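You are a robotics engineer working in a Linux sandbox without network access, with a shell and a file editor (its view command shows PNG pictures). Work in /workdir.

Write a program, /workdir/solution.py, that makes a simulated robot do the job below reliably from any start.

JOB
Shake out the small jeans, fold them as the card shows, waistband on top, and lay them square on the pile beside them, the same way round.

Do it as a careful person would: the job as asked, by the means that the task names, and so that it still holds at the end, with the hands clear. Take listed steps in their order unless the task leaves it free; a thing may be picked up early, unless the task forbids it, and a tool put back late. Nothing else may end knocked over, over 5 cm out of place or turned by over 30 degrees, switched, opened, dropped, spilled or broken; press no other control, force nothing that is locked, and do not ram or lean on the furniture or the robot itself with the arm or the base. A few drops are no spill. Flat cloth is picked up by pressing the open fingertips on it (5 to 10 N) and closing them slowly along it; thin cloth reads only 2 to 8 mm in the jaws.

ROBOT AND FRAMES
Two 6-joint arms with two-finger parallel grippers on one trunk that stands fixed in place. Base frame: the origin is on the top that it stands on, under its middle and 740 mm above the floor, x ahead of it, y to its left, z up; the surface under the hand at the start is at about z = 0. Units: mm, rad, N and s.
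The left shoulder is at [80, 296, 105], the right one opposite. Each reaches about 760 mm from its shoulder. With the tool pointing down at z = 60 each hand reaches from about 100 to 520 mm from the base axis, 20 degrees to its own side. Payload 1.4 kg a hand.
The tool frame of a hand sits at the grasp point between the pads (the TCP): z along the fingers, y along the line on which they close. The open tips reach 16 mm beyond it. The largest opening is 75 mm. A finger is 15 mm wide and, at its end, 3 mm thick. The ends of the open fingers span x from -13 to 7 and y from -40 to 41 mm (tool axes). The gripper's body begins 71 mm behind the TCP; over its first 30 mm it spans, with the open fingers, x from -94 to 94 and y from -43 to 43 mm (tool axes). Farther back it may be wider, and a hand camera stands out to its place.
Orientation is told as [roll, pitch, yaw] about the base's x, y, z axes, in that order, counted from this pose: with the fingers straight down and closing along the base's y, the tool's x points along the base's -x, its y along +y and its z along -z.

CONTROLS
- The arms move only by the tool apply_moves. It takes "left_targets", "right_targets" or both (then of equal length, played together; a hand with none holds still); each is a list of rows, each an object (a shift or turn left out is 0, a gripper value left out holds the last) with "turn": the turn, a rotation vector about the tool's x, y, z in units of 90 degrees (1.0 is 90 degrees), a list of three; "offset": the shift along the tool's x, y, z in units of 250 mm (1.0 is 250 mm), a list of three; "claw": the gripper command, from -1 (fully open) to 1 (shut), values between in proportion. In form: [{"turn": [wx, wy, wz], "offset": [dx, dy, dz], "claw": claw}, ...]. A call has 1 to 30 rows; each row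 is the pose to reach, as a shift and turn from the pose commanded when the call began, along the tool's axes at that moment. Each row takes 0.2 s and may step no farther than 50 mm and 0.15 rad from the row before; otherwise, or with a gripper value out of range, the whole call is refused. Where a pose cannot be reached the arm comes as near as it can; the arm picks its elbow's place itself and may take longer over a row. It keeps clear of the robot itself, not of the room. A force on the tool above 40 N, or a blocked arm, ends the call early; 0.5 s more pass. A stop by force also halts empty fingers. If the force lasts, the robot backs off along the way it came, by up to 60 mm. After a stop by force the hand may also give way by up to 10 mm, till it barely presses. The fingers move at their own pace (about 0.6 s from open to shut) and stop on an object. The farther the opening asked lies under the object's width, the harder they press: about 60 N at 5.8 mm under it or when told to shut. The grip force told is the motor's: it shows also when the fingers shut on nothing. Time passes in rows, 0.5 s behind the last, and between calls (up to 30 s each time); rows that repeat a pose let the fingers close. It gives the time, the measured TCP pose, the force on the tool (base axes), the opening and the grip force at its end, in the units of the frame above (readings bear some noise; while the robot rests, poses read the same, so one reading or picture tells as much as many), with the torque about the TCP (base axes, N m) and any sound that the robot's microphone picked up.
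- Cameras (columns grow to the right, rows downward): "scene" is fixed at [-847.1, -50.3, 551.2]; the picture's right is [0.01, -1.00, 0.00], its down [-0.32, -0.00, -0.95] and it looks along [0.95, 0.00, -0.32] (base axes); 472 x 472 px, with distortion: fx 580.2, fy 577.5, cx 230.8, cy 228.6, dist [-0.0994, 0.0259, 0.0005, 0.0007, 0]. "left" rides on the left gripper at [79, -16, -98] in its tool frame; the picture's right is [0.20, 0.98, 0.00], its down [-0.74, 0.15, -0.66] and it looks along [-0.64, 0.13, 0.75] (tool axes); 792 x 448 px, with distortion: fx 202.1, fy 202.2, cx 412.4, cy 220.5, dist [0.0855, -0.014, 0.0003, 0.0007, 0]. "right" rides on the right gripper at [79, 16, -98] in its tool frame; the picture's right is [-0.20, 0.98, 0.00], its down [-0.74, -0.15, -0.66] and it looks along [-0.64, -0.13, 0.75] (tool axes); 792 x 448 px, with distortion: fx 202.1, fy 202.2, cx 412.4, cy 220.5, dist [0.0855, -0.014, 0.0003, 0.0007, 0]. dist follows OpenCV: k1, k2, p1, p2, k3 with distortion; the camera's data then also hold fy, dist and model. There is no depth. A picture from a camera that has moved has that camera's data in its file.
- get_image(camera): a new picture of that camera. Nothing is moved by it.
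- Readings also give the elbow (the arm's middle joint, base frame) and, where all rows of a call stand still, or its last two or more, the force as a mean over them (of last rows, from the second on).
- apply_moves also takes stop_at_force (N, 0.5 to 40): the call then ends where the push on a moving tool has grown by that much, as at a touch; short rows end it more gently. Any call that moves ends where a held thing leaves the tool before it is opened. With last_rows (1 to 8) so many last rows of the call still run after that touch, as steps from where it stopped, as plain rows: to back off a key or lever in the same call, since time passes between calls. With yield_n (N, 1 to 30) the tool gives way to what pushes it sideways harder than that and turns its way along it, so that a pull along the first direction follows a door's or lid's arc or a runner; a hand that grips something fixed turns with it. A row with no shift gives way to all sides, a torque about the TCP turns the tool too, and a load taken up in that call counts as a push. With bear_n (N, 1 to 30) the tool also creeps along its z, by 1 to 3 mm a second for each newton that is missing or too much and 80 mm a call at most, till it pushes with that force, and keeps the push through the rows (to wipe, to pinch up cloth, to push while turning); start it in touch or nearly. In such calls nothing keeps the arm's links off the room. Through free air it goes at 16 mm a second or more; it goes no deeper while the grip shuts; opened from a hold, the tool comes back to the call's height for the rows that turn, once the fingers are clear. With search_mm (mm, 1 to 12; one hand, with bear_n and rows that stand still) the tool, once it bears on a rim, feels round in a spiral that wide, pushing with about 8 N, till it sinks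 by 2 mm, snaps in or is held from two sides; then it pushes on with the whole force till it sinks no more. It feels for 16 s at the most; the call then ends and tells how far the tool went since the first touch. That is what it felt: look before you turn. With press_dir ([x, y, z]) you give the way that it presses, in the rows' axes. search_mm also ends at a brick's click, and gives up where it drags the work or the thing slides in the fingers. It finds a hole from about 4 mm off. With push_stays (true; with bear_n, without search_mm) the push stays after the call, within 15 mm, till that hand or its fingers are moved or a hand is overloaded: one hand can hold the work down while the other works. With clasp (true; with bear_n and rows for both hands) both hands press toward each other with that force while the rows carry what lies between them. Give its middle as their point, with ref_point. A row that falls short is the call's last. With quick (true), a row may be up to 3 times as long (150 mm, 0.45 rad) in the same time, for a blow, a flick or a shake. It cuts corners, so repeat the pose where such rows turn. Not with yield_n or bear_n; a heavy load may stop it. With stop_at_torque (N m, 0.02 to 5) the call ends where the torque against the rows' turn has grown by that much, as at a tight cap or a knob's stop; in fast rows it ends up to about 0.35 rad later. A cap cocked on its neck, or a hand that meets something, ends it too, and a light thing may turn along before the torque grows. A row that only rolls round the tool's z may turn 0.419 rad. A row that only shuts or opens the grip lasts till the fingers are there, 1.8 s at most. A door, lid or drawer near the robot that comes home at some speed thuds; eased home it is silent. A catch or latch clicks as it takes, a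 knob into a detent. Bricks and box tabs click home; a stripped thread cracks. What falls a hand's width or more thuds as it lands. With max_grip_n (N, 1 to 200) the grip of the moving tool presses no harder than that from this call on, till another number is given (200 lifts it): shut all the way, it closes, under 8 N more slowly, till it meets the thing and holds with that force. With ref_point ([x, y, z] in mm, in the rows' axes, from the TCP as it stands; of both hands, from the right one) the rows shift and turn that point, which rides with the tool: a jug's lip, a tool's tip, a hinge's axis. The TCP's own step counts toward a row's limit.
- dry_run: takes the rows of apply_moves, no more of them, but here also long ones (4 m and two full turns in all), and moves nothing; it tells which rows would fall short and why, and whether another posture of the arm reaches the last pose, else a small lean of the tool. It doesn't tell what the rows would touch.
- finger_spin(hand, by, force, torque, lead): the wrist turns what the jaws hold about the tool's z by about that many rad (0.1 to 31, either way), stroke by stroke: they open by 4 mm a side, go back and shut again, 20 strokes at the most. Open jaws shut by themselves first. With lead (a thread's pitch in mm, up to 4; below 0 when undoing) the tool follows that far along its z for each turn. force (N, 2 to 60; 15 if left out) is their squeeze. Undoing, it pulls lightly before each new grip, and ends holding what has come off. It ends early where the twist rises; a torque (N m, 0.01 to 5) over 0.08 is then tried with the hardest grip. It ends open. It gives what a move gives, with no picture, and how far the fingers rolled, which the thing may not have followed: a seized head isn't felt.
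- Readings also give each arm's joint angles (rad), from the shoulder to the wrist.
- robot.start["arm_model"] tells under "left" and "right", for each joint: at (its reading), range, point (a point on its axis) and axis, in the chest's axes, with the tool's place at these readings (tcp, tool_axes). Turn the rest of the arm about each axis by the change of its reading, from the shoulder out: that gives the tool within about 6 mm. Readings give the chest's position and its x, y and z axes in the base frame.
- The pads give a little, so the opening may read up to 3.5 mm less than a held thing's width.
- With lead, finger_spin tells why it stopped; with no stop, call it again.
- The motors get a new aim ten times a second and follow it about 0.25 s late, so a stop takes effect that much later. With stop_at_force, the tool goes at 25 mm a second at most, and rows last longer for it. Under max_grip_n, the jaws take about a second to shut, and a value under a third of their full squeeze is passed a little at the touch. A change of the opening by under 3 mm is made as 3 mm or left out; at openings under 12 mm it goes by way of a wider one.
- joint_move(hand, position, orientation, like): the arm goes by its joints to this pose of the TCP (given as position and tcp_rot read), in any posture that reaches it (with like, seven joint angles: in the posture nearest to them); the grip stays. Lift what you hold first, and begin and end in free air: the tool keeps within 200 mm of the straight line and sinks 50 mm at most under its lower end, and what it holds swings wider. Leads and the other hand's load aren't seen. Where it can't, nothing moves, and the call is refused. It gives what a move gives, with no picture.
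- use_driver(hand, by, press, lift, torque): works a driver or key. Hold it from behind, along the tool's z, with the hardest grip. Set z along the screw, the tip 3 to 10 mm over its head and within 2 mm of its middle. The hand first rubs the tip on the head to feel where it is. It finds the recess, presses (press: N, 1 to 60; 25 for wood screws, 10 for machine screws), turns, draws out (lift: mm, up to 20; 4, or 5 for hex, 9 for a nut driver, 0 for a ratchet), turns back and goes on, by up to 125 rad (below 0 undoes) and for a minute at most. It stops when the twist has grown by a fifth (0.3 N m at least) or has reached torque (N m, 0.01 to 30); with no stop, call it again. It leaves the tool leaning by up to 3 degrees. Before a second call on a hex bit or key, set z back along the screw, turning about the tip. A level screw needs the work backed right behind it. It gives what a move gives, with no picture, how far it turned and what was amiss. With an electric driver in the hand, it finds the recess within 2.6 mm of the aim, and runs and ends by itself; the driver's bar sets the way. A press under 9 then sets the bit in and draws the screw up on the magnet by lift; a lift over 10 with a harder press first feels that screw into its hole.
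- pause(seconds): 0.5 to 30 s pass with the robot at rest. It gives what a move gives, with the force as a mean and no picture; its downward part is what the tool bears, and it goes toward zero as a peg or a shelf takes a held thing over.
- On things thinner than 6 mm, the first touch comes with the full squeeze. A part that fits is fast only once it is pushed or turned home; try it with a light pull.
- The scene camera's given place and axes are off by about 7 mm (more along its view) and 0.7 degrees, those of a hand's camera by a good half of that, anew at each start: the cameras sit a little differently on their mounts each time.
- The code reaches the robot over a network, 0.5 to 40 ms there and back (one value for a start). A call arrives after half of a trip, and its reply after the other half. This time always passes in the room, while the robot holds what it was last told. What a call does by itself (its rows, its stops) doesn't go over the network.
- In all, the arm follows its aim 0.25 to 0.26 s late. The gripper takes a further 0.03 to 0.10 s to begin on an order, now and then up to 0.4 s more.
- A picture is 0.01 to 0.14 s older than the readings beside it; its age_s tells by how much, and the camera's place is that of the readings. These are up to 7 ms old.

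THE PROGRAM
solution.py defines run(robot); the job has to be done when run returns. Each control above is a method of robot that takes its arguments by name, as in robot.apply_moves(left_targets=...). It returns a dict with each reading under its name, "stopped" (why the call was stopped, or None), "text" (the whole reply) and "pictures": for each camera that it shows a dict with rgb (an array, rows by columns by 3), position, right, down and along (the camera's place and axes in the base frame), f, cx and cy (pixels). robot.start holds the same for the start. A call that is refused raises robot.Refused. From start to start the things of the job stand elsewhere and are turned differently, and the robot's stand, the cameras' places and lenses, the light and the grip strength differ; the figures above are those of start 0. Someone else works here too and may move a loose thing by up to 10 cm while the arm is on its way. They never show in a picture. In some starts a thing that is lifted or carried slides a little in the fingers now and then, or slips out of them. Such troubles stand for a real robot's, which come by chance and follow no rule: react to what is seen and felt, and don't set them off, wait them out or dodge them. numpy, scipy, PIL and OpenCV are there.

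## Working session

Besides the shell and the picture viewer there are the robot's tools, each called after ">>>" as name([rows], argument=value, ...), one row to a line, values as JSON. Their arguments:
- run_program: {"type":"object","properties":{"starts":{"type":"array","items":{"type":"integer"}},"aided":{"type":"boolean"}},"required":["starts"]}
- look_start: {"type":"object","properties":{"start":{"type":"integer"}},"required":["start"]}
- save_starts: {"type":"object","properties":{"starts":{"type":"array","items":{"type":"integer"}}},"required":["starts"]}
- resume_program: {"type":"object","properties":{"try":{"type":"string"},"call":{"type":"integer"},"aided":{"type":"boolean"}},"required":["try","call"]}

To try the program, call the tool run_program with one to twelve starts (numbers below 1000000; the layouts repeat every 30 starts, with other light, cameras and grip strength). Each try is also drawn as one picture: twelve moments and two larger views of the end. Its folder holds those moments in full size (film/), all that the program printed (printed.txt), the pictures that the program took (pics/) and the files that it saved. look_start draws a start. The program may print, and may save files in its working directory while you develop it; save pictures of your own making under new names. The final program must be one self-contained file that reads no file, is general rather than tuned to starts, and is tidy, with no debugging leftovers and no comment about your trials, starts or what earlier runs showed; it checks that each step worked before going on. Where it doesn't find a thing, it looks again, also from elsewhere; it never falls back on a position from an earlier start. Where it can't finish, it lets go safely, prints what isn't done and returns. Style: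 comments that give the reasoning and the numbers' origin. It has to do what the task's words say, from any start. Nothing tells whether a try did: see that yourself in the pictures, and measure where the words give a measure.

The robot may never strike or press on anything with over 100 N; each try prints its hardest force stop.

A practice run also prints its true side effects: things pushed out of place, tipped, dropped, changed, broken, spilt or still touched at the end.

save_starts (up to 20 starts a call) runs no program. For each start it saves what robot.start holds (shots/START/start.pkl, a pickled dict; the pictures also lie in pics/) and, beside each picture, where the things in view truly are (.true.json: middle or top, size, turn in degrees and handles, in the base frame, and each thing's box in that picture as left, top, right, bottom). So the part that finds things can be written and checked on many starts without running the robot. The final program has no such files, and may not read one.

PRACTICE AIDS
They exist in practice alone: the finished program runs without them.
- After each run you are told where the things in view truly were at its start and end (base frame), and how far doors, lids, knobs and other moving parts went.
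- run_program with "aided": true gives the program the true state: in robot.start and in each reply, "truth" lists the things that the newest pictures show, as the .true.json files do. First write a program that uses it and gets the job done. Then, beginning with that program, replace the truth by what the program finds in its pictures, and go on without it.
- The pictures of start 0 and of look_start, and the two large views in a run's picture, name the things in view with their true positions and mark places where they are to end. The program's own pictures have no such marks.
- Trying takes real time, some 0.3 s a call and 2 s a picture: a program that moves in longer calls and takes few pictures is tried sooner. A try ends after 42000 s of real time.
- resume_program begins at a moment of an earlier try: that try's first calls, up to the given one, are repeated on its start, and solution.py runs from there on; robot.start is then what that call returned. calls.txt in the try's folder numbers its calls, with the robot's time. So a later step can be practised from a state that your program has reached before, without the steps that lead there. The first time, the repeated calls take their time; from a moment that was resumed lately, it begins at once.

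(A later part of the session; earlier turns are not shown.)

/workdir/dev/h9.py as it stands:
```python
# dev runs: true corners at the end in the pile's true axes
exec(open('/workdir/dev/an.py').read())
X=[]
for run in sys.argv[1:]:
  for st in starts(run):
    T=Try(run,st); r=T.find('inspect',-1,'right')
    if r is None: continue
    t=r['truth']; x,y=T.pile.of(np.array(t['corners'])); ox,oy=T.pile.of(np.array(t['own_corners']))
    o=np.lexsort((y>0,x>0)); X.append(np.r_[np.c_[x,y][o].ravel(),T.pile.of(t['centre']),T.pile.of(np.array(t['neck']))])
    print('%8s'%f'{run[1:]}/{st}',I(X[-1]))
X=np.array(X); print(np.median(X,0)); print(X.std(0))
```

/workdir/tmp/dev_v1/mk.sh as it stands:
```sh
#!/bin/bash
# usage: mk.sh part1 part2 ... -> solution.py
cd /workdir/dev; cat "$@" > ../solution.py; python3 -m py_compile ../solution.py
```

```bash
cd /workdir; cat fin/a_arms.py fin/b_plan.py
```

```text
"""Shake out the small jeans, fold them leg on leg and in three, and lay them on their pile.

The right hand does the work and the left hand's camera watches. Gravity does the smoothing:
  1. Look round, calibrate both hands on the table's mottling, find the card, the pile and the heap.
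  2. Turn back the leg that covers the waistband, take the band's corner, hang the jeans and shake them.
  3. Lay them so that the band's other corner lies free, bring the held one onto it, grip both and hang them
     leg on leg. The left hand holds the band for a moment, so that the right one can take it flat.
  4. Draw the jeans out on the table and lay the waist back over the legs.
  5. Pinch the band and the legs under it, lift, and lay the packet on the pile; the hems fold under. Pat it flat.
Lengths are in mm, forces in N, and angles in rad unless a name or comment says degrees.
"""
import re
from collections import namedtuple

import cv2
import numpy as np
from scipy import ndimage
from scipy.linalg import block_diag
from scipy.optimize import least_squares
from scipy.spatial.transform import Rotation


class Trouble(Exception):
    """A step can't go on."""


# ------------------------------------------------------------------ geometry
UP = np.array([0.0, 0.0, 1.0])
TOOL_DOWN = np.diag([-1.0, 1.0, -1.0])
HALF_TURN = np.diag([-1.0, -1.0, 1.0])      # the jaws grip the same when rolled by half a turn


def turn_about(axis, angle):
    """Rotation matrices about a base axis (0, 1, 2) for an array of angles."""
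    angle = np.asarray(angle, float)
    i, j = (axis + 1) % 3, (axis + 2) % 3
    R = np.zeros(angle.shape + (3, 3))
    R[..., axis, axis] = 1.0
    R[..., i, i] = R[..., j, j] = np.cos(angle)
    R[..., j, i] = np.sin(angle)
    R[..., i, j] = -R[..., j, i]
    return R


def rpy(roll, pitch, yaw):
    return turn_about(2, yaw) @ turn_about(1, pitch) @ turn_about(0, roll) @ TOOL_DOWN


def rotvec(R):
    return Rotation.from_matrix(R).as_rotvec()


def rotmat(v):
    return Rotation.from_rotvec(v).as_matrix()


def length(v):
    return np.linalg.norm(v, axis=-1)


def bearing(v):
    return float(np.arctan2(v[1], v[0]))


class Frame:
    """Level axes with their origin on the table: x along a bearing, y to its left. Its methods take degrees."""

    def __init__(self, origin, angle):
        self.origin, self.angle = np.array([origin[0], origin[1], 0.0]), angle
        self.x, self.y, _ = turn_about(2, angle).T

    def at(self, x, y, z=0.0):
        return self.origin + np.stack(np.broadcast_arrays(x, y, z), -1) @ np.array([self.x, self.y, UP])

    def of(self, points):
        offset = np.asarray(points)[..., :2] - self.origin[:2]
        return offset @ self.x[:2], offset @ self.y[:2]

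    def moved(self, x, y, turn=0.0):
        return Frame(self.at(x, y), self.angle + np.radians(turn))

    def area(self, xs, ys, z):
        """Nine points that span a level rectangle."""
        return self.at(*np.meshgrid(np.linspace(*xs, 3), np.linspace(*ys, 3)), z).reshape(-1, 3)

    def closing(self, along, tilt=0.0):
        """The tool's turn when it closes along this bearing, the fingers tilted from straight down towards it."""
        return rpy(np.radians(tilt), 0.0, self.angle + np.radians(along - 90))

    def pointing(self, towards, rise, roll=0.0):
        """The tool's turn when it points along this bearing and rises from level; unrolled, its camera is below."""
        return rpy(0.0, -np.radians(90 + rise), self.angle + np.radians(towards)) @ turn_about(2, np.radians(roll))


# The robot is bolted on askew: the table runs 45 degrees to its right, and y points at the wall behind it.
TABLE = Frame((0.0, 0.0), -np.pi / 4)

# ------------------------------------------------------------------ the arms' geometry
# Lengths are read off robot.start["arm_model"]. Joint angles are counted here from the posture "upper arm
# upright, tool straight down", with the same signs for both arms: turn, shoulder, elbow, pitch, side, roll.
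SHOULDER_OUT, SHOULDER_UP, UPPER_ARM, WRIST_DROP = 20.0, 105.0, 264.0, 74.0
FOREARM = np.array([245.0, 0.0, 60.0])
WRIST_TO_TCP = np.array([44.0, 0.0, 166.3])
TIP, FULL_OPEN = 16.0, 75.0         # the fingertips lie TIP beyond the TCP
# The joints' ranges, less 0.06 rad, and less what would stretch the elbow or bring two wrist axes into line.
Q_LOW = np.array([-2.5, -1.47, -1.0, -3.04, -1.3, -2.0])
Q_HIGH = np.array([2.5, 2.0, 1.42, -0.09, 1.3, 2.0])


def wrist_angles(q):
    """The hand's pitch and its two other wrist angles."""
    return np.stack([q[..., 1] + q[..., 2] + q[..., 3], q[..., 4], q[..., 5]], -1)


class Linkage:
    """Where the parts of one arm are at given joint angles; all methods take arrays of postures."""

    def __init__(self, side):
        self.side, self.sign = side, 1.0 if side == "right" else -1.0
        self.base = np.array([60.0, -300.0 * self.sign, 0.0])
        # What the motors' readings miss, found by calibrate(): an angle for each joint, a shift of the
        # whole arm, and how the camera sits off its told place (three shifts, three turns).
        self.bias, self.shift, self.mount = np.zeros(6), np.zeros(3), np.zeros(6)

    def chain(self, q):
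        """Shoulder, elbow, knuckle and wrist points, the wrist link's axes, and the tool's pose."""
        q = np.asarray(q, float) + self.bias
        Ra = turn_about(2, q[..., 0])
        shoulder = self.base + self.shift + Ra @ np.array([SHOULDER_OUT, 0, SHOULDER_UP])
        elbow = shoulder + Ra @ turn_about(1, q[..., 1]) @ (UPPER_ARM * UP)
        knuckle = elbow + Ra @ turn_about(1, q[..., 1] + q[..., 2]) @ FOREARM
        Rw = Ra @ turn_about(1, q[..., 1] + q[..., 2] + q[..., 3])
        wrist = knuckle - Rw @ (WRIST_DROP * UP)
        R = Rw @ turn_about(0, -q[..., 4]) @ turn_about(2, -q[..., 5]) @ TOOL_DOWN
        return shoulder, elbow, knuckle, wrist, Rw, wrist + R @ WRIST_TO_TCP, R

    def pose_at(self, q):
        return self.chain(q)[5:]

    def reading_at(self, q):
        """The tool's pose as the robot itself reckons it."""
        p, R = self.pose_at(q - self.bias)
        return p - self.shift, R

    def tip_at(self, q):
        p, R = self.pose_at(q)
        return p + TIP * R[..., 2]

    def camera_on(self, p, R):
        """Place and axes (rows: right, down, along) of the hand's camera, from the mount's nominal figures."""
        s = self.sign
        axes = np.array([[-0.202 * s, 0.979, 0.0], [-0.738, -0.152 * s, -0.657], [-0.644, -0.133 * s, 0.754]])
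        return p + R @ np.array([79.0, 16.0 * s, -98.0]), axes @ np.swapaxes(R, -1, -2)

    def reach(self, tip, wrist):
        """Joint angles that put the fingertips at a place, given the wrist angles."""
        wrist = wrist + wrist_angles(self.bias)
        Rw = turn_about(1, wrist[..., 0])
        R = Rw @ turn_about(0, -wrist[..., 1]) @ turn_about(2, -wrist[..., 2]) @ TOOL_DOWN
        hand = R @ (WRIST_TO_TCP + TIP * UP) - Rw @ (WRIST_DROP * UP)
        t = tip - self.base - self.shift
        ahead = np.sqrt(np.maximum(t[..., 0] ** 2 + t[..., 1] ** 2 - hand[..., 1] ** 2, 1.0))
        turn = np.arctan2(t[..., 1], t[..., 0]) - np.arctan2(hand[..., 1], ahead)
        r, z = ahead - hand[..., 0] - SHOULDER_OUT, t[..., 2] - hand[..., 2] - SHOULDER_UP
        a, b, d = UPPER_ARM, length(FOREARM), np.hypot(r, z)
        shoulder = np.arctan2(r, z) - np.arccos(np.clip((a * a + d * d - b * b) / (2 * a * d), -1, 1))
        elbow = np.arctan2(FOREARM[2], FOREARM[0]) + np.arcsin(np.clip((a * a + b * b - d * d) / (2 * a * b), -1, 1))
        pitch = wrist[..., 0] - shoulder - elbow
        return np.stack([turn, shoulder, elbow, pitch, wrist[..., 1], wrist[..., 2]], -1) - self.bias

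    def shifted(self, q, by):
        return np.clip(self.reach(self.tip_at(q) + by, wrist_angles(q)), Q_LOW, Q_HIGH)

    def balls_at(self, q, opening=FULL_OPEN):
        """The arm as balls (centres, radii): 0-3 fingers, 4-10 gripper, 11-12 camera, 13-15 wrist, then links."""
        shoulder, elbow, knuckle, wrist, Rw, p, R = self.chain(q)
        h, s = opening / 2, self.sign
        hand = np.array([[-3, h + 2, 10, 6], [-3, -h - 2, 10, 6], [-10, h + 7, -25, 15], [-10, -h - 7, -25, 15],
                         [-18, h + 11, -62, 20], [-18, -h - 11, -62, 20], [-68, h + 11, -66, 17],
                         [-68, -h - 11, -66, 17], [-44, 30, -88, 34], [-44, -30, -88, 34], [-44, 0, -130, 33],
                         [88, 16 * s, -104, 22], [30, 10 * s, -115, 14]])
        heel = elbow + turn_about(2, q[..., 0]) @ turn_about(1, q[..., 1] + q[..., 2]) @ (FOREARM * UP)
        links = [wrist, wrist + Rw @ np.array([52.0, 0, 0]), knuckle]
        links += [knuckle + (heel - knuckle) * k for k in (0.25, 0.5, 0.75, 1.0)]
        links += [elbow + (shoulder - elbow) * k for k in (0.0, 0.25, 0.5, 0.75, 1.0)]
        links.append(np.broadcast_to(self.base + 40 * UP, shoulder.shape))
        centres = np.concatenate([p[..., None, :] + hand[:, :3] @ np.swapaxes(R, -1, -2), np.stack(links, -2)], -2)
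        return centres, np.r_[hand[:, 3], 36, 40, 42, 32, 32, 34, 42, 48, 38, 33, 33, 44, 40]


# ------------------------------------------------------------------ keeping clear
# The robot's own mast and bases, the wall and the card's shape, as the pictures show them.
MAST_FOOT, MAST_AXIS = 52.0, np.array([-0.34, 0.0, 0.94])       # radius of its foot; it leans back
BASE_BOX = np.array([45.0, 110.0, 85.0])                        # half extents of the space round an arm's base
LINK_MARGIN = np.r_[np.zeros(16), np.full(10, 35.0)]            # the robot keeps links this much farther apart
WALL = 480.0
CARD_HALF, CARD_DEPTH, CARD_TOP, CARD_LEAN = 210.0, 195.0, 265.0, np.radians(32)
FOLDED_LENGTH, FOLDED_WIDTH = 230.0, 160.0                      # as printed on the card

Card = namedtuple("Card", "foot half")                          # foot: x along its lower edge, from the middle
Pile = namedtuple("Pile", "middle length width top")            # middle: x towards the waistbands


class Room:
    """What the arms must keep off."""

    def __init__(self):
        # Until the card is found, all the back of the table counts as taken.
        self.card, self.pile = Card(TABLE.moved(380, 160), 340.0), None

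    def card_gap(self, p):
        (x, y), z = self.card.foot.of(p), p[..., 2]
        face = np.max([z * np.sin(CARD_LEAN) - y * np.cos(CARD_LEAN), y - CARD_DEPTH, z - CARD_TOP], 0)
        return np.hypot(np.maximum(face, 0), np.maximum(abs(x) - self.card.half, 0))

    def pile_gap(self, p):
        x, y = self.pile.middle.of(p)
        outside = np.stack([abs(x) - self.pile.length / 2, abs(y) - self.pile.width / 2, p[..., 2] - self.pile.top], -1)
        return length(np.maximum(outside, 0))

    def clearance(self, arm, q, opening, floor=None):
        """Least gap round an arm. Without a floor to stay above, the fingers may meet the table and the pile."""
        balls, radii = arm.balls_at(q, opening)

        def apart(part, centres, sizes):
            far = length(balls[..., part, None, :] - centres[..., None, :, :])
            return (far - sizes).min(-1) - radii[part]

        first = 4 if floor is None else 0
        free, outer, hand = slice(first, 16), slice(first, 20), slice(0, 13)
        on_mast = 40 * UP + np.maximum(balls @ MAST_AXIS - 40, 0)[..., None] * MAST_AXIS
        outward = turn_about(2, q[..., 0])[..., 0]
        others, sizes = arm.other.balls
        gaps = [balls[..., free, 2] - radii[free] - (floor or 0.0),
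                self.card_gap(balls) - radii - 12,                                  # its place is known to about 10 mm
                WALL - TABLE.of(balls)[1] - radii,
                # The robot judges by its readings, which may be 15 mm off the true place.
                length(balls - on_mast) - np.where(balls[..., 2] < 90 + radii, MAST_FOOT, 28) - radii - 18,
                length(np.maximum(abs(balls[..., hand, :] - arm.base) - BASE_BOX, 0)) - radii[hand],
                apart(hand, balls[..., 20:, :], radii[20:]),                        # hand and upper arm
                apart(slice(11, 12), balls[..., 16:19, :], radii[16:19]),           # camera and forearm
                apart(outer, others, sizes + LINK_MARGIN) - LINK_MARGIN[outer] - 8,
                # With the wrist near the axis of the arm's base, a small step of the tool would swing the whole arm.
                ((balls[..., 13, :] - arm.base) * outward).sum(-1, keepdims=True) - 75]
        if self.pile is not None:
            gaps.append(self.pile_gap(balls[..., free, :]) - radii[free] - 15)
        return np.concatenate(gaps, -1).min(-1)


# ------------------------------------------------------------------ planning
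WRIST_GRID = np.stack(np.meshgrid(np.arange(-2.6, 0.9, 0.22), np.linspace(-1.25, 1.25, 11),
                                  np.linspace(-1.95, 1.95, 17), indexing="ij"), -1)

# A point of a path. The wrist often can't give the turn that is wanted, so weights say how much each of the
# tool's three axes matters there, and slack how far the fingertips may stray.
Knot = namedtuple("Knot", "tip turn weights slack")


def steer(arm, knots, start=None):
    """Joint angles that take the fingertips through knots that lie close together.

    Dynamic programming over a grid of wrist angles finds the best way roughly; least squares then make it
    smooth and exact. Without a start, the arm may begin in any posture.
    """
    n = len(knots)
    tips, turns, slack = (np.array([getattr(k, part) for k in knots], float) for part in ("tip", "turn", "slack"))
    weights = np.array([np.broadcast_to(k.weights, 3) for k in knots], float)

    def misfit(q, i, most=np.inf):
        p, R = arm.pose_at(q)
        gap = arm.room.clearance(arm, q, 12.0)
        askew = (R - turns[i]) * np.sqrt(np.minimum(weights[i], most))[..., None, :]
        crowded = np.stack([np.maximum(25 - gap, 0) / 30, np.maximum(7 - gap, 0) / 1.5], -1)    # 25 is good, 7 a must
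        return np.concatenate([(p + TIP * R[..., 2] - tips[i]) / slack[i][..., None],
                               askew.reshape(q.shape[:-1] + (9,)), crowded], -1)

    total, back = 0.0 if start is None else 4 * ((WRIST_GRID - wrist_angles(start)) ** 2).sum(-1), []
    for i in range(n):
        back.append([])
        for axis in range(3 if i else 0):
            moves = np.stack([ndimage.shift(total, np.eye(3)[axis] * d, order=0, cval=1e9) + 0.2 * d * d
                              for d in range(-2, 3)])
            back[i].append(moves.argmin(0) - 2)
            total = moves.min(0)
        q = arm.reach(tips[i], WRIST_GRID)
        beyond = np.maximum(np.maximum(Q_LOW - q, q - Q_HIGH), 0).sum(-1)
        near, cost = beyond < 0.4, 400 + 400 * beyond
        cost[near] = np.minimum((misfit(q[near], i, 12.0)[:, 3:] ** 2).sum(-1), 300) + 100 * beyond[near]
        total = total + cost
    cell, wrist = list(np.unravel_index(total.argmin(), total.shape)), []
    for steps in back[::-1]:
        wrist.insert(0, WRIST_GRID[tuple(cell)])
        for axis in reversed(range(len(steps))):
            cell[axis] -= steps[axis][tuple(cell)]
    rough = np.clip(arm.reach(tips, np.array(wrist)), Q_LOW + 1e-3, Q_HIGH - 1e-3)

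    every = np.arange(n)
    links = 1.5 * np.kron(np.eye(n) - np.eye(n, k=-1), np.eye(6))[6 * (start is None):]
    anchor = np.zeros(len(links))
    if start is not None:
        anchor[:6] = 1.5 * start

    def jacobian(x):
        r = misfit(x.reshape(n, 6) + 1e-4 * np.eye(7, 6)[:, None], every)
        return np.vstack([block_diag(*np.moveaxis((r[:6] - r[6]) / 1e-4, 0, -1)), links])

    fit = least_squares(lambda x: np.r_[misfit(x.reshape(n, 6), every).ravel(), links @ x - anchor], rough.ravel(),
                        jacobian, bounds=(np.tile(Q_LOW, n), np.tile(Q_HIGH, n)), max_nfev=25, ftol=3e-3)
    return fit.x.reshape(n, 6)


def filled(knots):
    """For each knot, the points that lead up to it from the one before, 45 mm or 0.4 rad apart."""
    legs = [knots[:1]]
    for a, b in zip(knots, knots[1:]):
        turn = rotvec(a.turn.T @ b.turn)
        n = max(1, round(max(length(b.tip - a.tip) / 45, length(turn) / 0.4)))
        legs.append([Knot(a.tip + (b.tip - a.tip) * k, a.turn @ rotmat(turn * k),
                          np.power(a.weights, 1 - k) * np.power(b.weights, k), a.slack + (b.slack - a.slack) * k)
                     for k in np.arange(1, n + 1) / n])
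    return legs


def plan(arm, knots, start=None):
    """A way through knots: for each of them a leg, the postures that lead up to it."""
    legs = filled(knots)
    q = steer(arm, sum(legs, []), start)
    if arm.room.clearance(arm, q, 12.0).min() < -3:
        raise Trouble("there is no room for the arm")
    return np.split(q, np.cumsum([len(leg) for leg in legs])[:-1])


def free_way(arm, start, goal, floor):
    """Postures through which an arm gets from one posture to another in free air."""
    def gap(q):
        return arm.room.clearance(arm, q, FULL_OPEN, floor)

    def free(a, b):
        # 14 mm all round; where an end of the way has less, the arm must draw away from there.
        k = np.linspace(0, 1, 20)[:, None]
        q = a[..., None, :] * (1 - k) + b[..., None, :] * k
        need = np.min([gap(end) - 0.5 + 25 * abs(q - end).max(-1) for end in (start, goal)], 0)
        return (gap(q) > np.minimum(need, 14.0)).all(-1)

    if free(start, goal):
        return [goal]
    rng = np.random.default_rng(0)
    for spread in (0.25, 0.4, 0.6, 0.6, 0.9, 0.9):
        via = np.clip(start + (goal - start) * rng.random((200, 1)) + rng.normal(0, spread, (200, 6)), Q_LOW, Q_HIGH)
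        via = via[free(start, via)]
        via = via[free(via, goal)]
        if len(via):
            far = abs(via - start).max(1) + abs(via - goal).max(1) + 0.2 * abs(via - (start + goal) / 2).sum(1)
            return [via[far.argmin()], goal]
    raise Trouble("the %s arm has no free way" % arm.side)
```

```bash
cd /workdir; cat fin/c_move.py fin/d_cam.py
```

```text
# ------------------------------------------------------------------ moving
ROW_MM, ROW_RAD = 49.0, 0.147       # just under the longest row allowed
PEEK = 14.0                         # an opening at which the fingers hide little of the hand's picture
STIFFNESS = np.array([80e3, 80e3, 80e3, 10e3, 10e3, 10e3])      # of the soft joints, N mm per rad of lag


class Arm(Linkage):
    """One arm of the robot. It is commanded by joint angles, so that every row is within reach."""

    def __init__(self, robot, room, side):
        super().__init__(side)
        self.robot, self.room, self.other = robot, room, None
        self.read(robot.start)
        self.aim, self.opening = self.joints, FULL_OPEN
        self.sent = self.reading            # the pose that the next rows count from
        self.cast = None                    # how blue the camera shows the bare table
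        self.first_picture = dict(robot.start["pictures"][side], side=side, joints=self.joints)

    def read(self, reply):
        angle, s = reply[self.side + "_joint angles"], self.sign
        self.joints = np.array([s * angle[0], angle[1], angle[3] - np.pi / 2, angle[4] - np.pi / 2,
                                s * (angle[5] - np.pi / 2), s * angle[6]])
        self.reading = np.array(reply[self.side + "_position"], float), rpy(*reply[self.side + "_tcp_rot"])
        self.width = float(reply[self.side + "_gripper_width"])
        self.balls = self.balls_at(self.joints, self.width)

    @property
    def tip(self):
        return self.tip_at(self.joints)

    @property
    def here(self):
        """The knot at which a way from the present aim begins."""
        return Knot(self.tip_at(self.aim), self.pose_at(self.aim)[1], 2, 5)

    def plan(self, knots):
        return plan(self, [self.here] + knots, start=self.aim)[1:]

    def row_sizes(self, q, mm=ROW_MM, rad=ROW_RAD):
        """How many rows each step of a joint path is worth."""
        p, R = self.reading_at(q)
        turns = rotvec(np.swapaxes(R[:-1], 1, 2) @ R[1:])
        return np.maximum(length(np.diff(p, axis=0)) / mm, length(turns) / rad)

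    def paced(self, postures, mm=45.0):
        """Even rows from the present aim through these postures."""
        q = np.vstack([self.aim, *postures])
        fine = np.vstack([q[:1]] + [np.linspace(a, b, 21)[1:] for a, b in zip(q, q[1:])])
        gone = np.r_[0, self.row_sizes(fine, mm, 0.94 * ROW_RAD).cumsum()]
        marks = np.linspace(0, gone[-1], max(int(np.ceil(gone[-1])), 1) + 1)[1:]
        return list(np.stack([np.interp(marks, gone, joint) for joint in fine.T], -1))

    def play(self, goals, quick=False):
        """Go through postures, or pairs of a posture and an opening, a row each; steps too long are split."""
        rows = [np.r_[self.aim, self.opening]]
        for goal in goals:
            goal = np.r_[goal] if isinstance(goal, tuple) else np.r_[goal, rows[-1][6]]
            before = np.r_[rows[-1][:6], goal[6]]
            size = 8 * self.row_sizes(np.linspace(before[:6], goal[:6], 9)).max() / (3 if quick else 1)
            rows += list(np.linspace(before, goal, max(int(np.ceil(size)), 1) + 1)[1:])
        rows = np.array(rows[1:])
        while len(rows):        # a call takes 30 rows, and its turns are ambiguous from half a turn on
            turned = length(rotvec(self.sent[1].T @ self.reading_at(rows[:30, :6])[1]))
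            n = np.argmax(np.r_[turned > 2.7, True])
            done = self.send(rows[:n], quick)
            rows = rows[done:]
            if done < n:
                return self.play([(row[:6], row[6]) for row in rows], quick)

    def send(self, rows, quick):
        """One call. Returns how many of its rows were done."""
        p0, R0 = self.sent
        targets = [{"offset": (R0.T @ (p - p0) / 250).tolist(), "turn": (rotvec(R0.T @ R) / (np.pi / 2)).tolist(),
                    "claw": float(np.clip(1 - 2 * opening / FULL_OPEN, -1, 1))}
                   for p, R, opening in zip(*self.reading_at(rows[:, :6]), rows[:, 6])]
        reply = self.robot.apply_moves(**{self.side + "_targets": targets}, **({"quick": True} if quick else {}))
        self.read(reply)
        # A row that the robot cuts short ends the call; the rest can follow if the hand is still near its way.
        early = re.search(r"row (\d+)", reply["stopped"] or reply["text"].partition("out of reach")[2])
        done = int(early[1]) if early else len(rows)
        self.aim, self.opening = rows[done - 1, :6], rows[done - 1, 6]
        self.sent = self.reading_at(self.aim)
        fault = reply["stopped"] or (early and length(self.tip - self.tip_at(self.aim)) > 70 and "out of reach")
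        if not fault:
            return done
        self.aim, self.sent = self.joints, self.reading
        if "held thing left" in fault:      # also said of cloth that merely gives way; the jaws' width will tell
            return done - 1
        raise Trouble("the %s arm was stopped (%s)" % (self.side, fault))

    def follow(self, legs, mm=45.0, trim=(0.0, 0.0)):
        """Go along the legs of a way at so many mm a row. The trim (see settle) changes evenly on the way."""
        q = np.vstack(legs)
        self.play(self.paced([q + np.linspace(trim[0] + np.zeros(6), trim[1], len(q) + 1)[1:]], mm))

    def way_to(self, goal, opening, floor=85.0):
        """Rows of a free way to a posture, with the fingers over floor (the heap is 75 mm high)."""
        return [(q, opening) for q in self.paced(free_way(self, self.aim, np.asarray(goal, float), floor))]

    def go(self, goal):
        if not np.allclose(self.aim, goal):
            self.play(self.way_to(goal, PEEK))

    def squeeze(self, opening):
        """Work the jaws alone; such a row lasts till the fingers are there."""
        self.play([(self.aim, opening)])

    def settle(self, tries=2):
        """The soft joints rest off their aim: aim beyond till they read what was asked. Returns that trim."""
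        wanted = self.aim
        for _ in range(tries):
            if length(self.tip - self.tip_at(wanted)) > 2.0:
                self.play([self.aim + 0.85 * (wanted - self.joints)] * 2)
        return self.aim - wanted

    def pressing(self, q, force):
        """The aim at which a hand that rests in this posture pushes down with this force."""
        levers = (self.tip_at(q + 1e-4 * np.eye(6)) - self.tip_at(q))[:, 2] / 1e-4
        return np.clip(q - force * levers / STIFFNESS, Q_LOW - 0.04, Q_HIGH + 0.04)

    def picture(self):
        """A new picture, with the camera's pose corrected by what is known of the arm's bias."""
        pic = dict(self.robot.get_image(camera=self.side)["pictures"][self.side], side=self.side, joints=self.joints)
        return dict(corrected(self, pic, 0.0, 0.0, self.mount), cast=self.cast)


# ------------------------------------------------------------------ seeing
# What the hand hides of the right camera's picture with the jaws at PEEK (pixels); the left one is its mirror image.
HAND_OUTLINE = np.array([(390, 196), (430, 180), (508, 280), (526, 330), (562, 328), (562, 448), (284, 448),
                         (284, 360), (330, 328), (334, 293)])


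def axes_of(pic):
    return np.array([pic["right"], pic["down"], pic["along"]], float)


def pixels(pic, sights):
    """Where directions in the camera's axes fall in its picture; those behind or far beside it fall outside."""
    depth = sights[..., 2]
    x, y = sights[..., 0] / np.maximum(depth, 1e-6), sights[..., 1] / np.maximum(depth, 1e-6)
    k1, k2, p1, p2, k3 = pic["dist"]
    r2 = x * x + y * y
    g = 1 + r2 * (k1 + r2 * (k2 + r2 * k3))
    u = pic["f"] * (x * g + 2 * p1 * x * y + p2 * (r2 + 2 * x * x)) + pic["cx"]
    v = pic["fy"] * (y * g + p1 * (r2 + 2 * y * y) + 2 * p2 * x * y) + pic["cy"]
    return np.where(((depth < 1) | (r2 > 4.4))[..., None], -1e4, np.stack([u, v], -1))      # the lens model ends at 4.4


def unhidden(side, shape):
    """Where a hand's picture shows the room."""
    free = np.zeros(shape[:2], np.uint8)
    free[2:-2, 2:-2] = 1
    return cv2.fillPoly(free, [HAND_OUTLINE * [-1, 1] + [825, 0] if side == "left" else HAND_OUTLINE], 0)


def sampled(pic, points):
    """The colours that a picture shows at a grid of places, and which of them it sees."""
    rgb = cv2.GaussianBlur(pic["rgb"].astype(np.float32), (0, 0), 0.6)
    uv = pixels(pic, (points - pic["position"]) @ axes_of(pic).T).astype(np.float32)
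    seen = cv2.remap(unhidden(pic["side"], rgb.shape), uv, None, cv2.INTER_NEAREST) > 0
    return cv2.remap(rgb, uv, None, cv2.INTER_LINEAR), seen


class Chart:
    """A picture redrawn as seen from straight above; what lies at the given height comes out true to place."""
    CELL = 2.0
    POINTS = TABLE.at(*np.meshgrid(np.arange(-200, 1000, CELL), np.arange(-280, 500, CELL), indexing="ij"))

    def __init__(self, pic, height):
        self.height, self.eye = height, pic["position"]
        self.rgb, self.seen = sampled(pic, self.POINTS + height * UP)
        self.seen &= length((self.POINTS - pic["position"])[..., :2]) < 2.0 * pic["position"][2]    # not too slanting
        # Blue against red, counted from the light table's, doesn't change with shade or colour cast.
        blue, light = np.log((self.rgb[..., 2] + 8) / (self.rgb[..., 0] + 8)), self.rgb.sum(-1)
        if not self.seen.any():
            raise Trouble("the camera doesn't show the table")
        self.cast = pic.get("cast") or np.median(blue[self.seen & (light >= np.percentile(light[self.seen], 70))])
        self.blue = blue - self.cast
        self.light = light / (np.percentile(light[self.seen], 80) + 1)
        # Denim has 0.3 to 0.6; closing bridges its yellow stitches.
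        self.denim = ndimage.binary_closing(self.seen & (ndimage.gaussian_filter(self.blue, 0.7) > 0.14), iterations=2)


def viewpoint(arm, points, avoid=()):
    """A posture from which the hand's camera sees all these points, from as near and as steeply as it can."""
    lens = arm.robot.start["pictures"][arm.side]
    free = ndimage.distance_transform_edt(unhidden(arm.side, lens["rgb"].shape))

    def merit(q):
        place, axes = arm.camera_on(*arm.pose_at(q))
        sight = points - place[:, None]
        far, uv = length(sight), pixels(lens, sight @ np.swapaxes(axes, 1, 2))
        margin = ndimage.map_coordinates(free, [uv[..., 1], uv[..., 0]], order=0)
        balls, radii = arm.balls_at(q)
        balls = balls[:, None, 16:] - place[:, None, None]
        along = np.clip((balls * sight[:, :, None]).sum(-1) / far[..., None] ** 2, 0, 1)
        hidden = (length(balls - along[..., None] * sight[:, :, None]) < radii[16:]).any(-1)
        sharp = (sight[..., 2] / far) ** 2 * 400 / np.maximum(far, 220)
        value = (np.clip(margin / 20, 0, 1) * ~hidden * (3 + sharp)).mean(-1) - 0.1 * abs(q - arm.aim).max(-1)
        for taken in avoid:
            value -= np.maximum(1 - length(place - taken) / 120, 0)
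        return np.where(arm.room.clearance(arm, q, PEEK, 110.0) > 22, value, -9)

    rng = np.random.default_rng(0)
    q = rng.uniform([-1.0, -1.2, -1.0, -1.6, -1.2, -1.95], [1.0, 0.8, 1.0, -0.12, 1.2, 1.95], (2500, 6))
    q[:, 0] += bearing(points.mean(0) - arm.base)
    for spread in (0.3, 0.2, 0.1):
        best = q[np.argsort(-merit(q))[:12]]
        q = np.vstack([best, np.repeat(best, 50, 0) + rng.normal(0, spread, (600, 6))])
        q = np.clip(q, Q_LOW + 0.03, Q_HIGH - 0.03)
    return q[merit(q).argmax()]


def look_for(arm, points, find, name):
    """What find makes of a picture of these points. While it gives None, the hand looks again from elsewhere."""
    places = []
    for _ in range(3):
        arm.go(viewpoint(arm, points, places))
        pic = arm.picture()
        found = find(pic)
        if found is not None:
            return found
        places.append(pic["position"])
        points = points + 0.3 * (points - points.mean(0))
    raise Trouble("%s was not found" % name)


# ------------------------------------------------------------------ calibration
# The hand lies degrees from where it is read, which is centimetres in a picture from 40 cm. The table's mottling
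# must look the same from every posture; that gives the joints' hidden angles, and so the true camera and fingertips.
def corrected(arm, pic, bias, shift, mount):
    """A picture as told by the robot, with its camera where a further bias and shift and this mount put it."""
    p0, R0 = arm.reading_at(pic["joints"])
    p1, R1 = arm.pose_at(pic["joints"] + bias)
    off = arm.camera_on(p1 + shift + R1 @ mount[:3], R1)[0] - arm.camera_on(p0, R0)[0]
    right, down, along = axes_of(pic) @ (R1 @ rotmat(mount[3:]) @ R0.T).T
    return dict(pic, position=pic["position"] + off, right=right, down=down, along=along)


def mottling(chart):
    """The fine pattern of the bare table, and where it shows."""
    light = np.log(chart.light + 0.03)
    bare = chart.seen & (ndimage.gaussian_filter(light, 1) > -0.4) & (abs(ndimage.gaussian_filter(chart.blue, 1.5)) < 0.07)
    bare = cv2.erode(bare.astype(np.float32), np.ones((9, 9)))
    fine, broad = (cv2.GaussianBlur(light * bare, (0, 0), s) / (cv2.GaussianBlur(bare, (0, 0), s) + 1e-4)
                   for s in (1.2, 4))
    spots = (fine - broad) * bare
    return np.clip(spots / (np.sqrt((spots ** 2).sum() / (bare.sum() + 1)) + 1e-6), -3, 3).astype(np.float32), bare


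def same_spots(first, second, search, half=20):
    """Pairs of places where two mottlings show the same patch of table; search and half count cells."""
    (a, a_bare), (b, b_bare), pairs, wide = first, second, [], half + search
    for i in range(wide, a.shape[0] - wide, half):
        for j in range(wide, a.shape[1] - wide, half):
            patch = np.s_[i - half:i + half + 1, j - half:j + half + 1]
            if min(a_bare[patch].mean(), b_bare[patch].mean()) < 0.5:
                continue
            fit = cv2.matchTemplate(b[i - wide:i + wide + 1, j - wide:j + wide + 1], a[patch], cv2.TM_CCORR_NORMED)
            r, c = np.unravel_index(fit.argmax(), fit.shape)
            if fit[r, c] > 0.35 and 0 < r < 2 * search and 0 < c < 2 * search:
                dr, dc = ((v[0] - v[2]) / (2 * (v[0] + v[2]) - 4 * v[1] - 1e-9)
                          for v in (fit[r - 1:r + 2, c], fit[r, c - 1:c + 2]))
                off = (r + dr - search) * TABLE.x + (c + dc - search) * TABLE.y
                pairs.append([Chart.POINTS[i, j], Chart.POINTS[i, j] + Chart.CELL * off])
    return np.reshape(pairs, (-1, 2, 3))


def calibrate(arm, pics, known=()):
    """Find an arm's bias from pictures taken before any was known; returns them corrected, or None.

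    The first picture is the one from the start. Corrected pictures of the other hand tie the two arms together.
    """
    home = pics[0]["joints"]
    level = 4.0 if known else 1e-3
    # How large each unknown may be, by the robot's description: degrees at the wrist, millimetres elsewhere.
    spread = np.r_[1e-4, 0.008, 0.008, 0.05, 0.05, 0.05, level, level, 4.0, [2.0] * 3, [0.005] * 3]

    def model(x):
        # The fingertips are read nearly right where the arm starts, which ties the chart to the base.
        x = x * spread
        return x[:6], arm.pose_at(home)[0] - arm.pose_at(home + x[:6])[0] + x[6:9], x[9:]

    def views(x):
        return [corrected(arm, pic, *model(x)) for pic in pics] + list(known)

    def on_table(pic, sights):
        d = sights @ axes_of(pic)
        return (pic["position"] - d * pic["position"][2] / d[:, 2:])[:, :2]

    def gaps(x):
        now = views(x)
        return np.concatenate([on_table(now[i], a) - on_table(now[j], b) for i, j, a, b in links])

    def misfit(x, scale):
        g = gaps(x) / scale
        size = length(g)[:, None] + 1e-9
        return np.r_[0.5 * (g / size * np.sqrt(np.log1p(size ** 2))).ravel(), x]      # false pairs count little

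    x = np.zeros(len(spread))
    for search, scales in ((32, (12.0, 4.0)), (10, (2.5,)), (5, (1.5,))):
        now, links = views(x), []
        patterns = [mottling(Chart(pic, 0.0)) for pic in now]
        for i, j in ((i, j) for i in range(len(now)) for j in range(min(i, len(pics)))):
            pairs = same_spots(patterns[i], patterns[j], search)
            links.append((i, j, *((pairs[:, k] - now[n]["position"]) @ axes_of(now[n]).T for k, n in enumerate((i, j)))))
        if sum(len(link[2]) for link in links) < 25:
            return None
        for scale in scales:
            x = least_squares(misfit, x, args=(scale,), max_nfev=30).x
    if np.median(length(gaps(x))) > 4.0:        # a good fit leaves about a cell
        return None
    now = views(x)
    arm.bias, arm.shift, arm.mount = model(x)
    arm.cast = np.median([Chart(pic, 0.0).cast for pic in now[1:4]])      # close views may show too little of the table
    return now[:len(pics)]
```

```bash
cd /workdir; cat fin/e_find.py; cat dev/mk.sh
```

```text
# ------------------------------------------------------------------ finding things
def agreement(pics, points, contrast):
    """How well pictures from different places agree on the marks at a grid of points; only a true surface scores."""
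    marks = []
    for pic in pics:
        rgb, seen = sampled(pic, points)
        light = np.log(rgb[..., 0] + 10)
        spots = cv2.GaussianBlur(light, (0, 0), 0.8) - cv2.GaussianBlur(light, (0, 0), 2.0)
        marks.append(np.tanh(spots / contrast) * ndimage.binary_erosion(seen, iterations=4, border_value=1))
    return np.sum(marks, 0) ** 2 - np.square(marks).sum(0)


def find_card(pics):
    """The card: the leaning plane on which the pictures agree about its print."""
    def columns(foot, cell):
        x, s = np.meshgrid(np.arange(-400, 400, cell), np.arange(0, CARD_TOP / np.cos(CARD_LEAN), cell))
        return x[0], agreement(pics, foot.at(x, s * np.sin(CARD_LEAN), s * np.cos(CARD_LEAN)), 0.15).sum(0)

    foot = TABLE.moved(380, 240)        # the middle of the back of the table
    for cell, step, n in ((8.0, 16.0, 6), (4.0, 5.0, 2)):
        feet = [foot.moved(0, i * step, j * step / 4.4) for i in range(-n, n + 1) for j in range(-n, n + 1)]
        foot = max(feet, key=lambda f: columns(f, cell)[1].sum())
    x, score = columns(foot, cell)
    first, last = (x[np.argmax(np.cumsum(score) > share * score.sum())] for share in (0.06, 0.94))
    if 280 < last - first < 460:        # the print fills most of its width, but is not quite centred
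        return Card(foot.moved((first + last) / 2 + 15, 0), CARD_HALF + 20)


def patches(room, denim):
    """The points of each piece of denim that lies in front of the card, whose print is blue too."""
    denim = denim & (room.card.foot.of(Chart.POINTS)[1] < 20) & (length(Chart.POINTS) > MAST_FOOT)
    labels, n = ndimage.label(ndimage.binary_fill_holes(ndimage.binary_opening(denim, iterations=2)))
    pieces = [Chart.POINTS[labels == k + 1] for k in range(n)]
    return [piece for piece in pieces if area(piece) > 12000]       # a third of a folded pair


def area(points):
    return len(points) * Chart.CELL ** 2


def nearest(pieces, place):
    """The piece that lies nearest to a place; no points if there is none."""
    return min(pieces, key=lambda piece: length(piece - place).min(), default=np.zeros((0, 3)))


def off_pile(room, chart):
    """Where a chart doesn't show the pile, which, seen at a slant, hides more of the table than it stands on."""
    sights = (Chart.POINTS + chart.height * UP - chart.eye) / (chart.eye[2] - chart.height)
    return np.all([room.pile_gap(chart.eye + sights * (chart.eye[2] - z)) > 12
                   for z in np.linspace(0, room.pile.top, 4)], 0)


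def loose_cloth(room, chart):
    return patches(room, chart.denim & off_pile(room, chart))


def box(points):
    """The smallest rectangle round some points: axes at its middle with x along it, its length and its width."""
    middle, size, angle = cv2.minAreaRect(points[:, :2].astype(np.float32))
    return Frame(middle, np.radians(angle + 90 * (size[1] > size[0]))), max(size), min(size)


def outline(points, along):
    """Like box, for a packet that lies roughly along some axes; its middle line, not one edge, sets the direction."""
    x, y = along.of(points)
    marks = np.linspace(x.min() + 30, x.max() - 30, 12)
    middles = [np.percentile(y[abs(x - mark) < 4], [1, 99]).mean() for mark in marks]
    along = along.moved(0, 0, np.degrees(np.arctan(np.polyfit(marks, middles, 1)[0])))
    xs, ys = (np.percentile(v, [0.2, 99.8]) for v in along.of(points))
    return along.moved(xs.mean(), ys.mean()), np.ptp(xs), np.ptp(ys)


def squareness(points):
    return area(points) / np.prod(box(points)[1:])


def cloth_in(room, pics):
    """The pieces of denim on which most of the pictures agree, the squarest first."""
    charts = [Chart(pic, 15.0) for pic in pics]
    agreed = 2 * np.sum([chart.denim for chart in charts], 0) > np.sum([chart.seen for chart in charts], 0)
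    return sorted(patches(room, agreed & (TABLE.of(Chart.POINTS)[0] > 25)), key=squareness, reverse=True)


def find_pile(room, pic, near, top):
    """The pile that stands near a place, if its top lies at this height."""
    # What is denim both at the height of its top and of its foot is its plan, without the sides that the picture shows.
    chart = Chart(pic, top - 8)
    points = nearest(patches(room, chart.denim & Chart(pic, 8.0).denim), near)
    if room.pile and area(points) > 1.2 * room.pile.length * room.pile.width:       # the jeans lie close behind its edge
        points = points[room.pile_gap(points) < 5]
    if not len(points):
        return None
    middle, long, wide = box(points)
    if abs(long - FOLDED_LENGTH) > 45 or abs(wide - FOLDED_WIDTH) > 50:
        return None
    # The least blue spots are the yellow stitches and the label, and they crowd at the waistband.
    x, y = middle.of(Chart.POINTS)
    inner = (abs(x) < long / 2 - 14) & (abs(y) < wide / 2 - 45)
    stitches = x[inner & (chart.blue < np.percentile(chart.blue[inner], 4))]
    return Pile(middle.moved(0, 0, 180 * (np.median(stitches) < 0)), long, wide, top)


def pile_top(pics, near):
    """The height at which the pictures agree on the stitches of the top pair."""
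    x, y = np.meshgrid(np.arange(-150, 150, 2.5), np.arange(-150, 150, 2.5))
    return max(np.arange(30, 130, 3.0), key=lambda z: agreement(pics, Frame(near, 0).at(x, y, z), 0.05).sum())


def heap_axes(points):
    """Axes at the middle of the heap, with x pointing away from the leg that trails out of it."""
    middle = points.mean(0)
    far = length(points - middle)
    leg = points[(far > far.max() - 110) & (length(points - points[far.argmax()]) < 180)]
    return Frame(middle, bearing(middle - leg.mean(0)))


def outermost(points, direction, depth):
    far = points @ direction
    return points[far > far.max() - depth].mean(0)


def find_corner(points, guess, span, depth, doubt):
    """A corner of cloth within doubt of a guess, as axes: x along its straight edge, y into the cloth.

    The edge is fitted over a span of x; the corner is where a strip of this depth along the edge ends.
    """
    marks = np.arange(*span, 5.0)
    for _ in range(2):
        x, y = guess.of(points)
        rim = np.array([y[(abs(y) < doubt) & (abs(x - m) < 2.5)].min(initial=doubt) for m in marks]) - Chart.CELL / 2
        a, b = least_squares(lambda k: k[0] + k[1] * marks - rim, [np.median(rim), 0], loss="cauchy", f_scale=2.0).x
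        straight = np.mean((abs(a + b * marks - rim) < 4) & (abs(rim) < doubt - 4))
        guess = guess.moved(0, a, np.degrees(np.arctan(b)))
        x, y = guess.of(points)
        strip = x[(y > 4) & (y < depth) & (abs(x) < doubt)]
        if len(strip) < 10:
            return None
        end = np.percentile(strip, 2)
        guess = guess.moved(end, 0)
    if straight > 0.6 and abs(end) < doubt / 2:
        return guess


def opening_angle(points, corner):
    """The angle of a corner in degrees, from how much of a ring round it is cloth."""
    far = length(points - corner)
    return 360 * area(points[(far > 20) & (far < 55)]) / (np.pi * (55 ** 2 - 20 ** 2))


def find_band(chart, points, towards_fold):
    """Axes where the edge of the band, laid back on the legs, crosses their middle line; x points at the fold."""
    middle, long, _ = box(points)
    middle = middle.moved(0, 0, 180 * (middle.x @ towards_fold < 0))
    near = length(Chart.POINTS - middle.origin) < 110
    cells, blue = Chart.POINTS[near], chart.blue[near]

    def blueness(line):
        x, y = line.of(cells)
        return blue[(abs(x) < 7) & (abs(y - 10) < 28)].mean()

    # Its two rows of yellow stitches, 20 mm inside the edge, make the least blue stripe across the cloth.
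    lines = [middle.moved(x, 0, turn) for x in range(-50, 70, 2) for turn in range(-15, 16, 5)]
    scores = [blueness(line) for line in lines]
    if long < 2 * FOLDED_LENGTH and min(scores) < np.median(scores) - 0.05:
        edge = Frame(lines[np.argmin(scores)].origin, middle.angle).moved(-20, 0)
        middle, long, _ = outline(points[edge.of(points)[0] > 0], edge)
        return middle.moved(middle.of(edge.origin)[0], 0)


def changed(before, after, place):
    """The share of the table round a place that one chart shows bare and the other well inside the cloth."""
    both = before.seen & after.seen & (length(Chart.POINTS - place) < 150)
    wide, now = (ndimage.binary_dilation(chart.denim | ~chart.seen, iterations=6) for chart in (before, after))
    return (both & ((after.denim & ~wide) | (before.denim & ~now))).sum() / (both.sum() + 1)


#!/bin/bash
# usage: mk.sh [dev parts] -> solution.py from fin/*.py and the dev parts
cd /workdir; cat fin/*.py > solution.py; for f in "$@"; do cat dev/$f.py >> solution.py; done; python3 -m py_compile solution.py
```

```bash
cd /workdir; dev/mk.sh; wc -l solution.py; grep -n "print(\|open(\|truth\|pickle" solution.py; cp solution.py tmp/clean_053.py; rm -rf tmp/fin_053; cp -r fin tmp/fin_053; python3 -m pyflakes solution.py 2>&1 | head; python3 -c "print([(2244+31*k,(2244+31*k)%30) for k in range(12)])"
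```

```text
1442 solution.py
1422:            print("While letting go:", trouble)
1441:        print("Not done: the jeans are not %s; %s." % (", nor ".join(to_do), trouble))
python3.13: No module named pyflakes
[(2244, 24), (2275, 25), (2306, 26), (2337, 27), (2368, 28), (2399, 29), (2430, 0), (2461, 1), (2492, 2), (2523, 3), (2554, 4), (2585, 5)]
```

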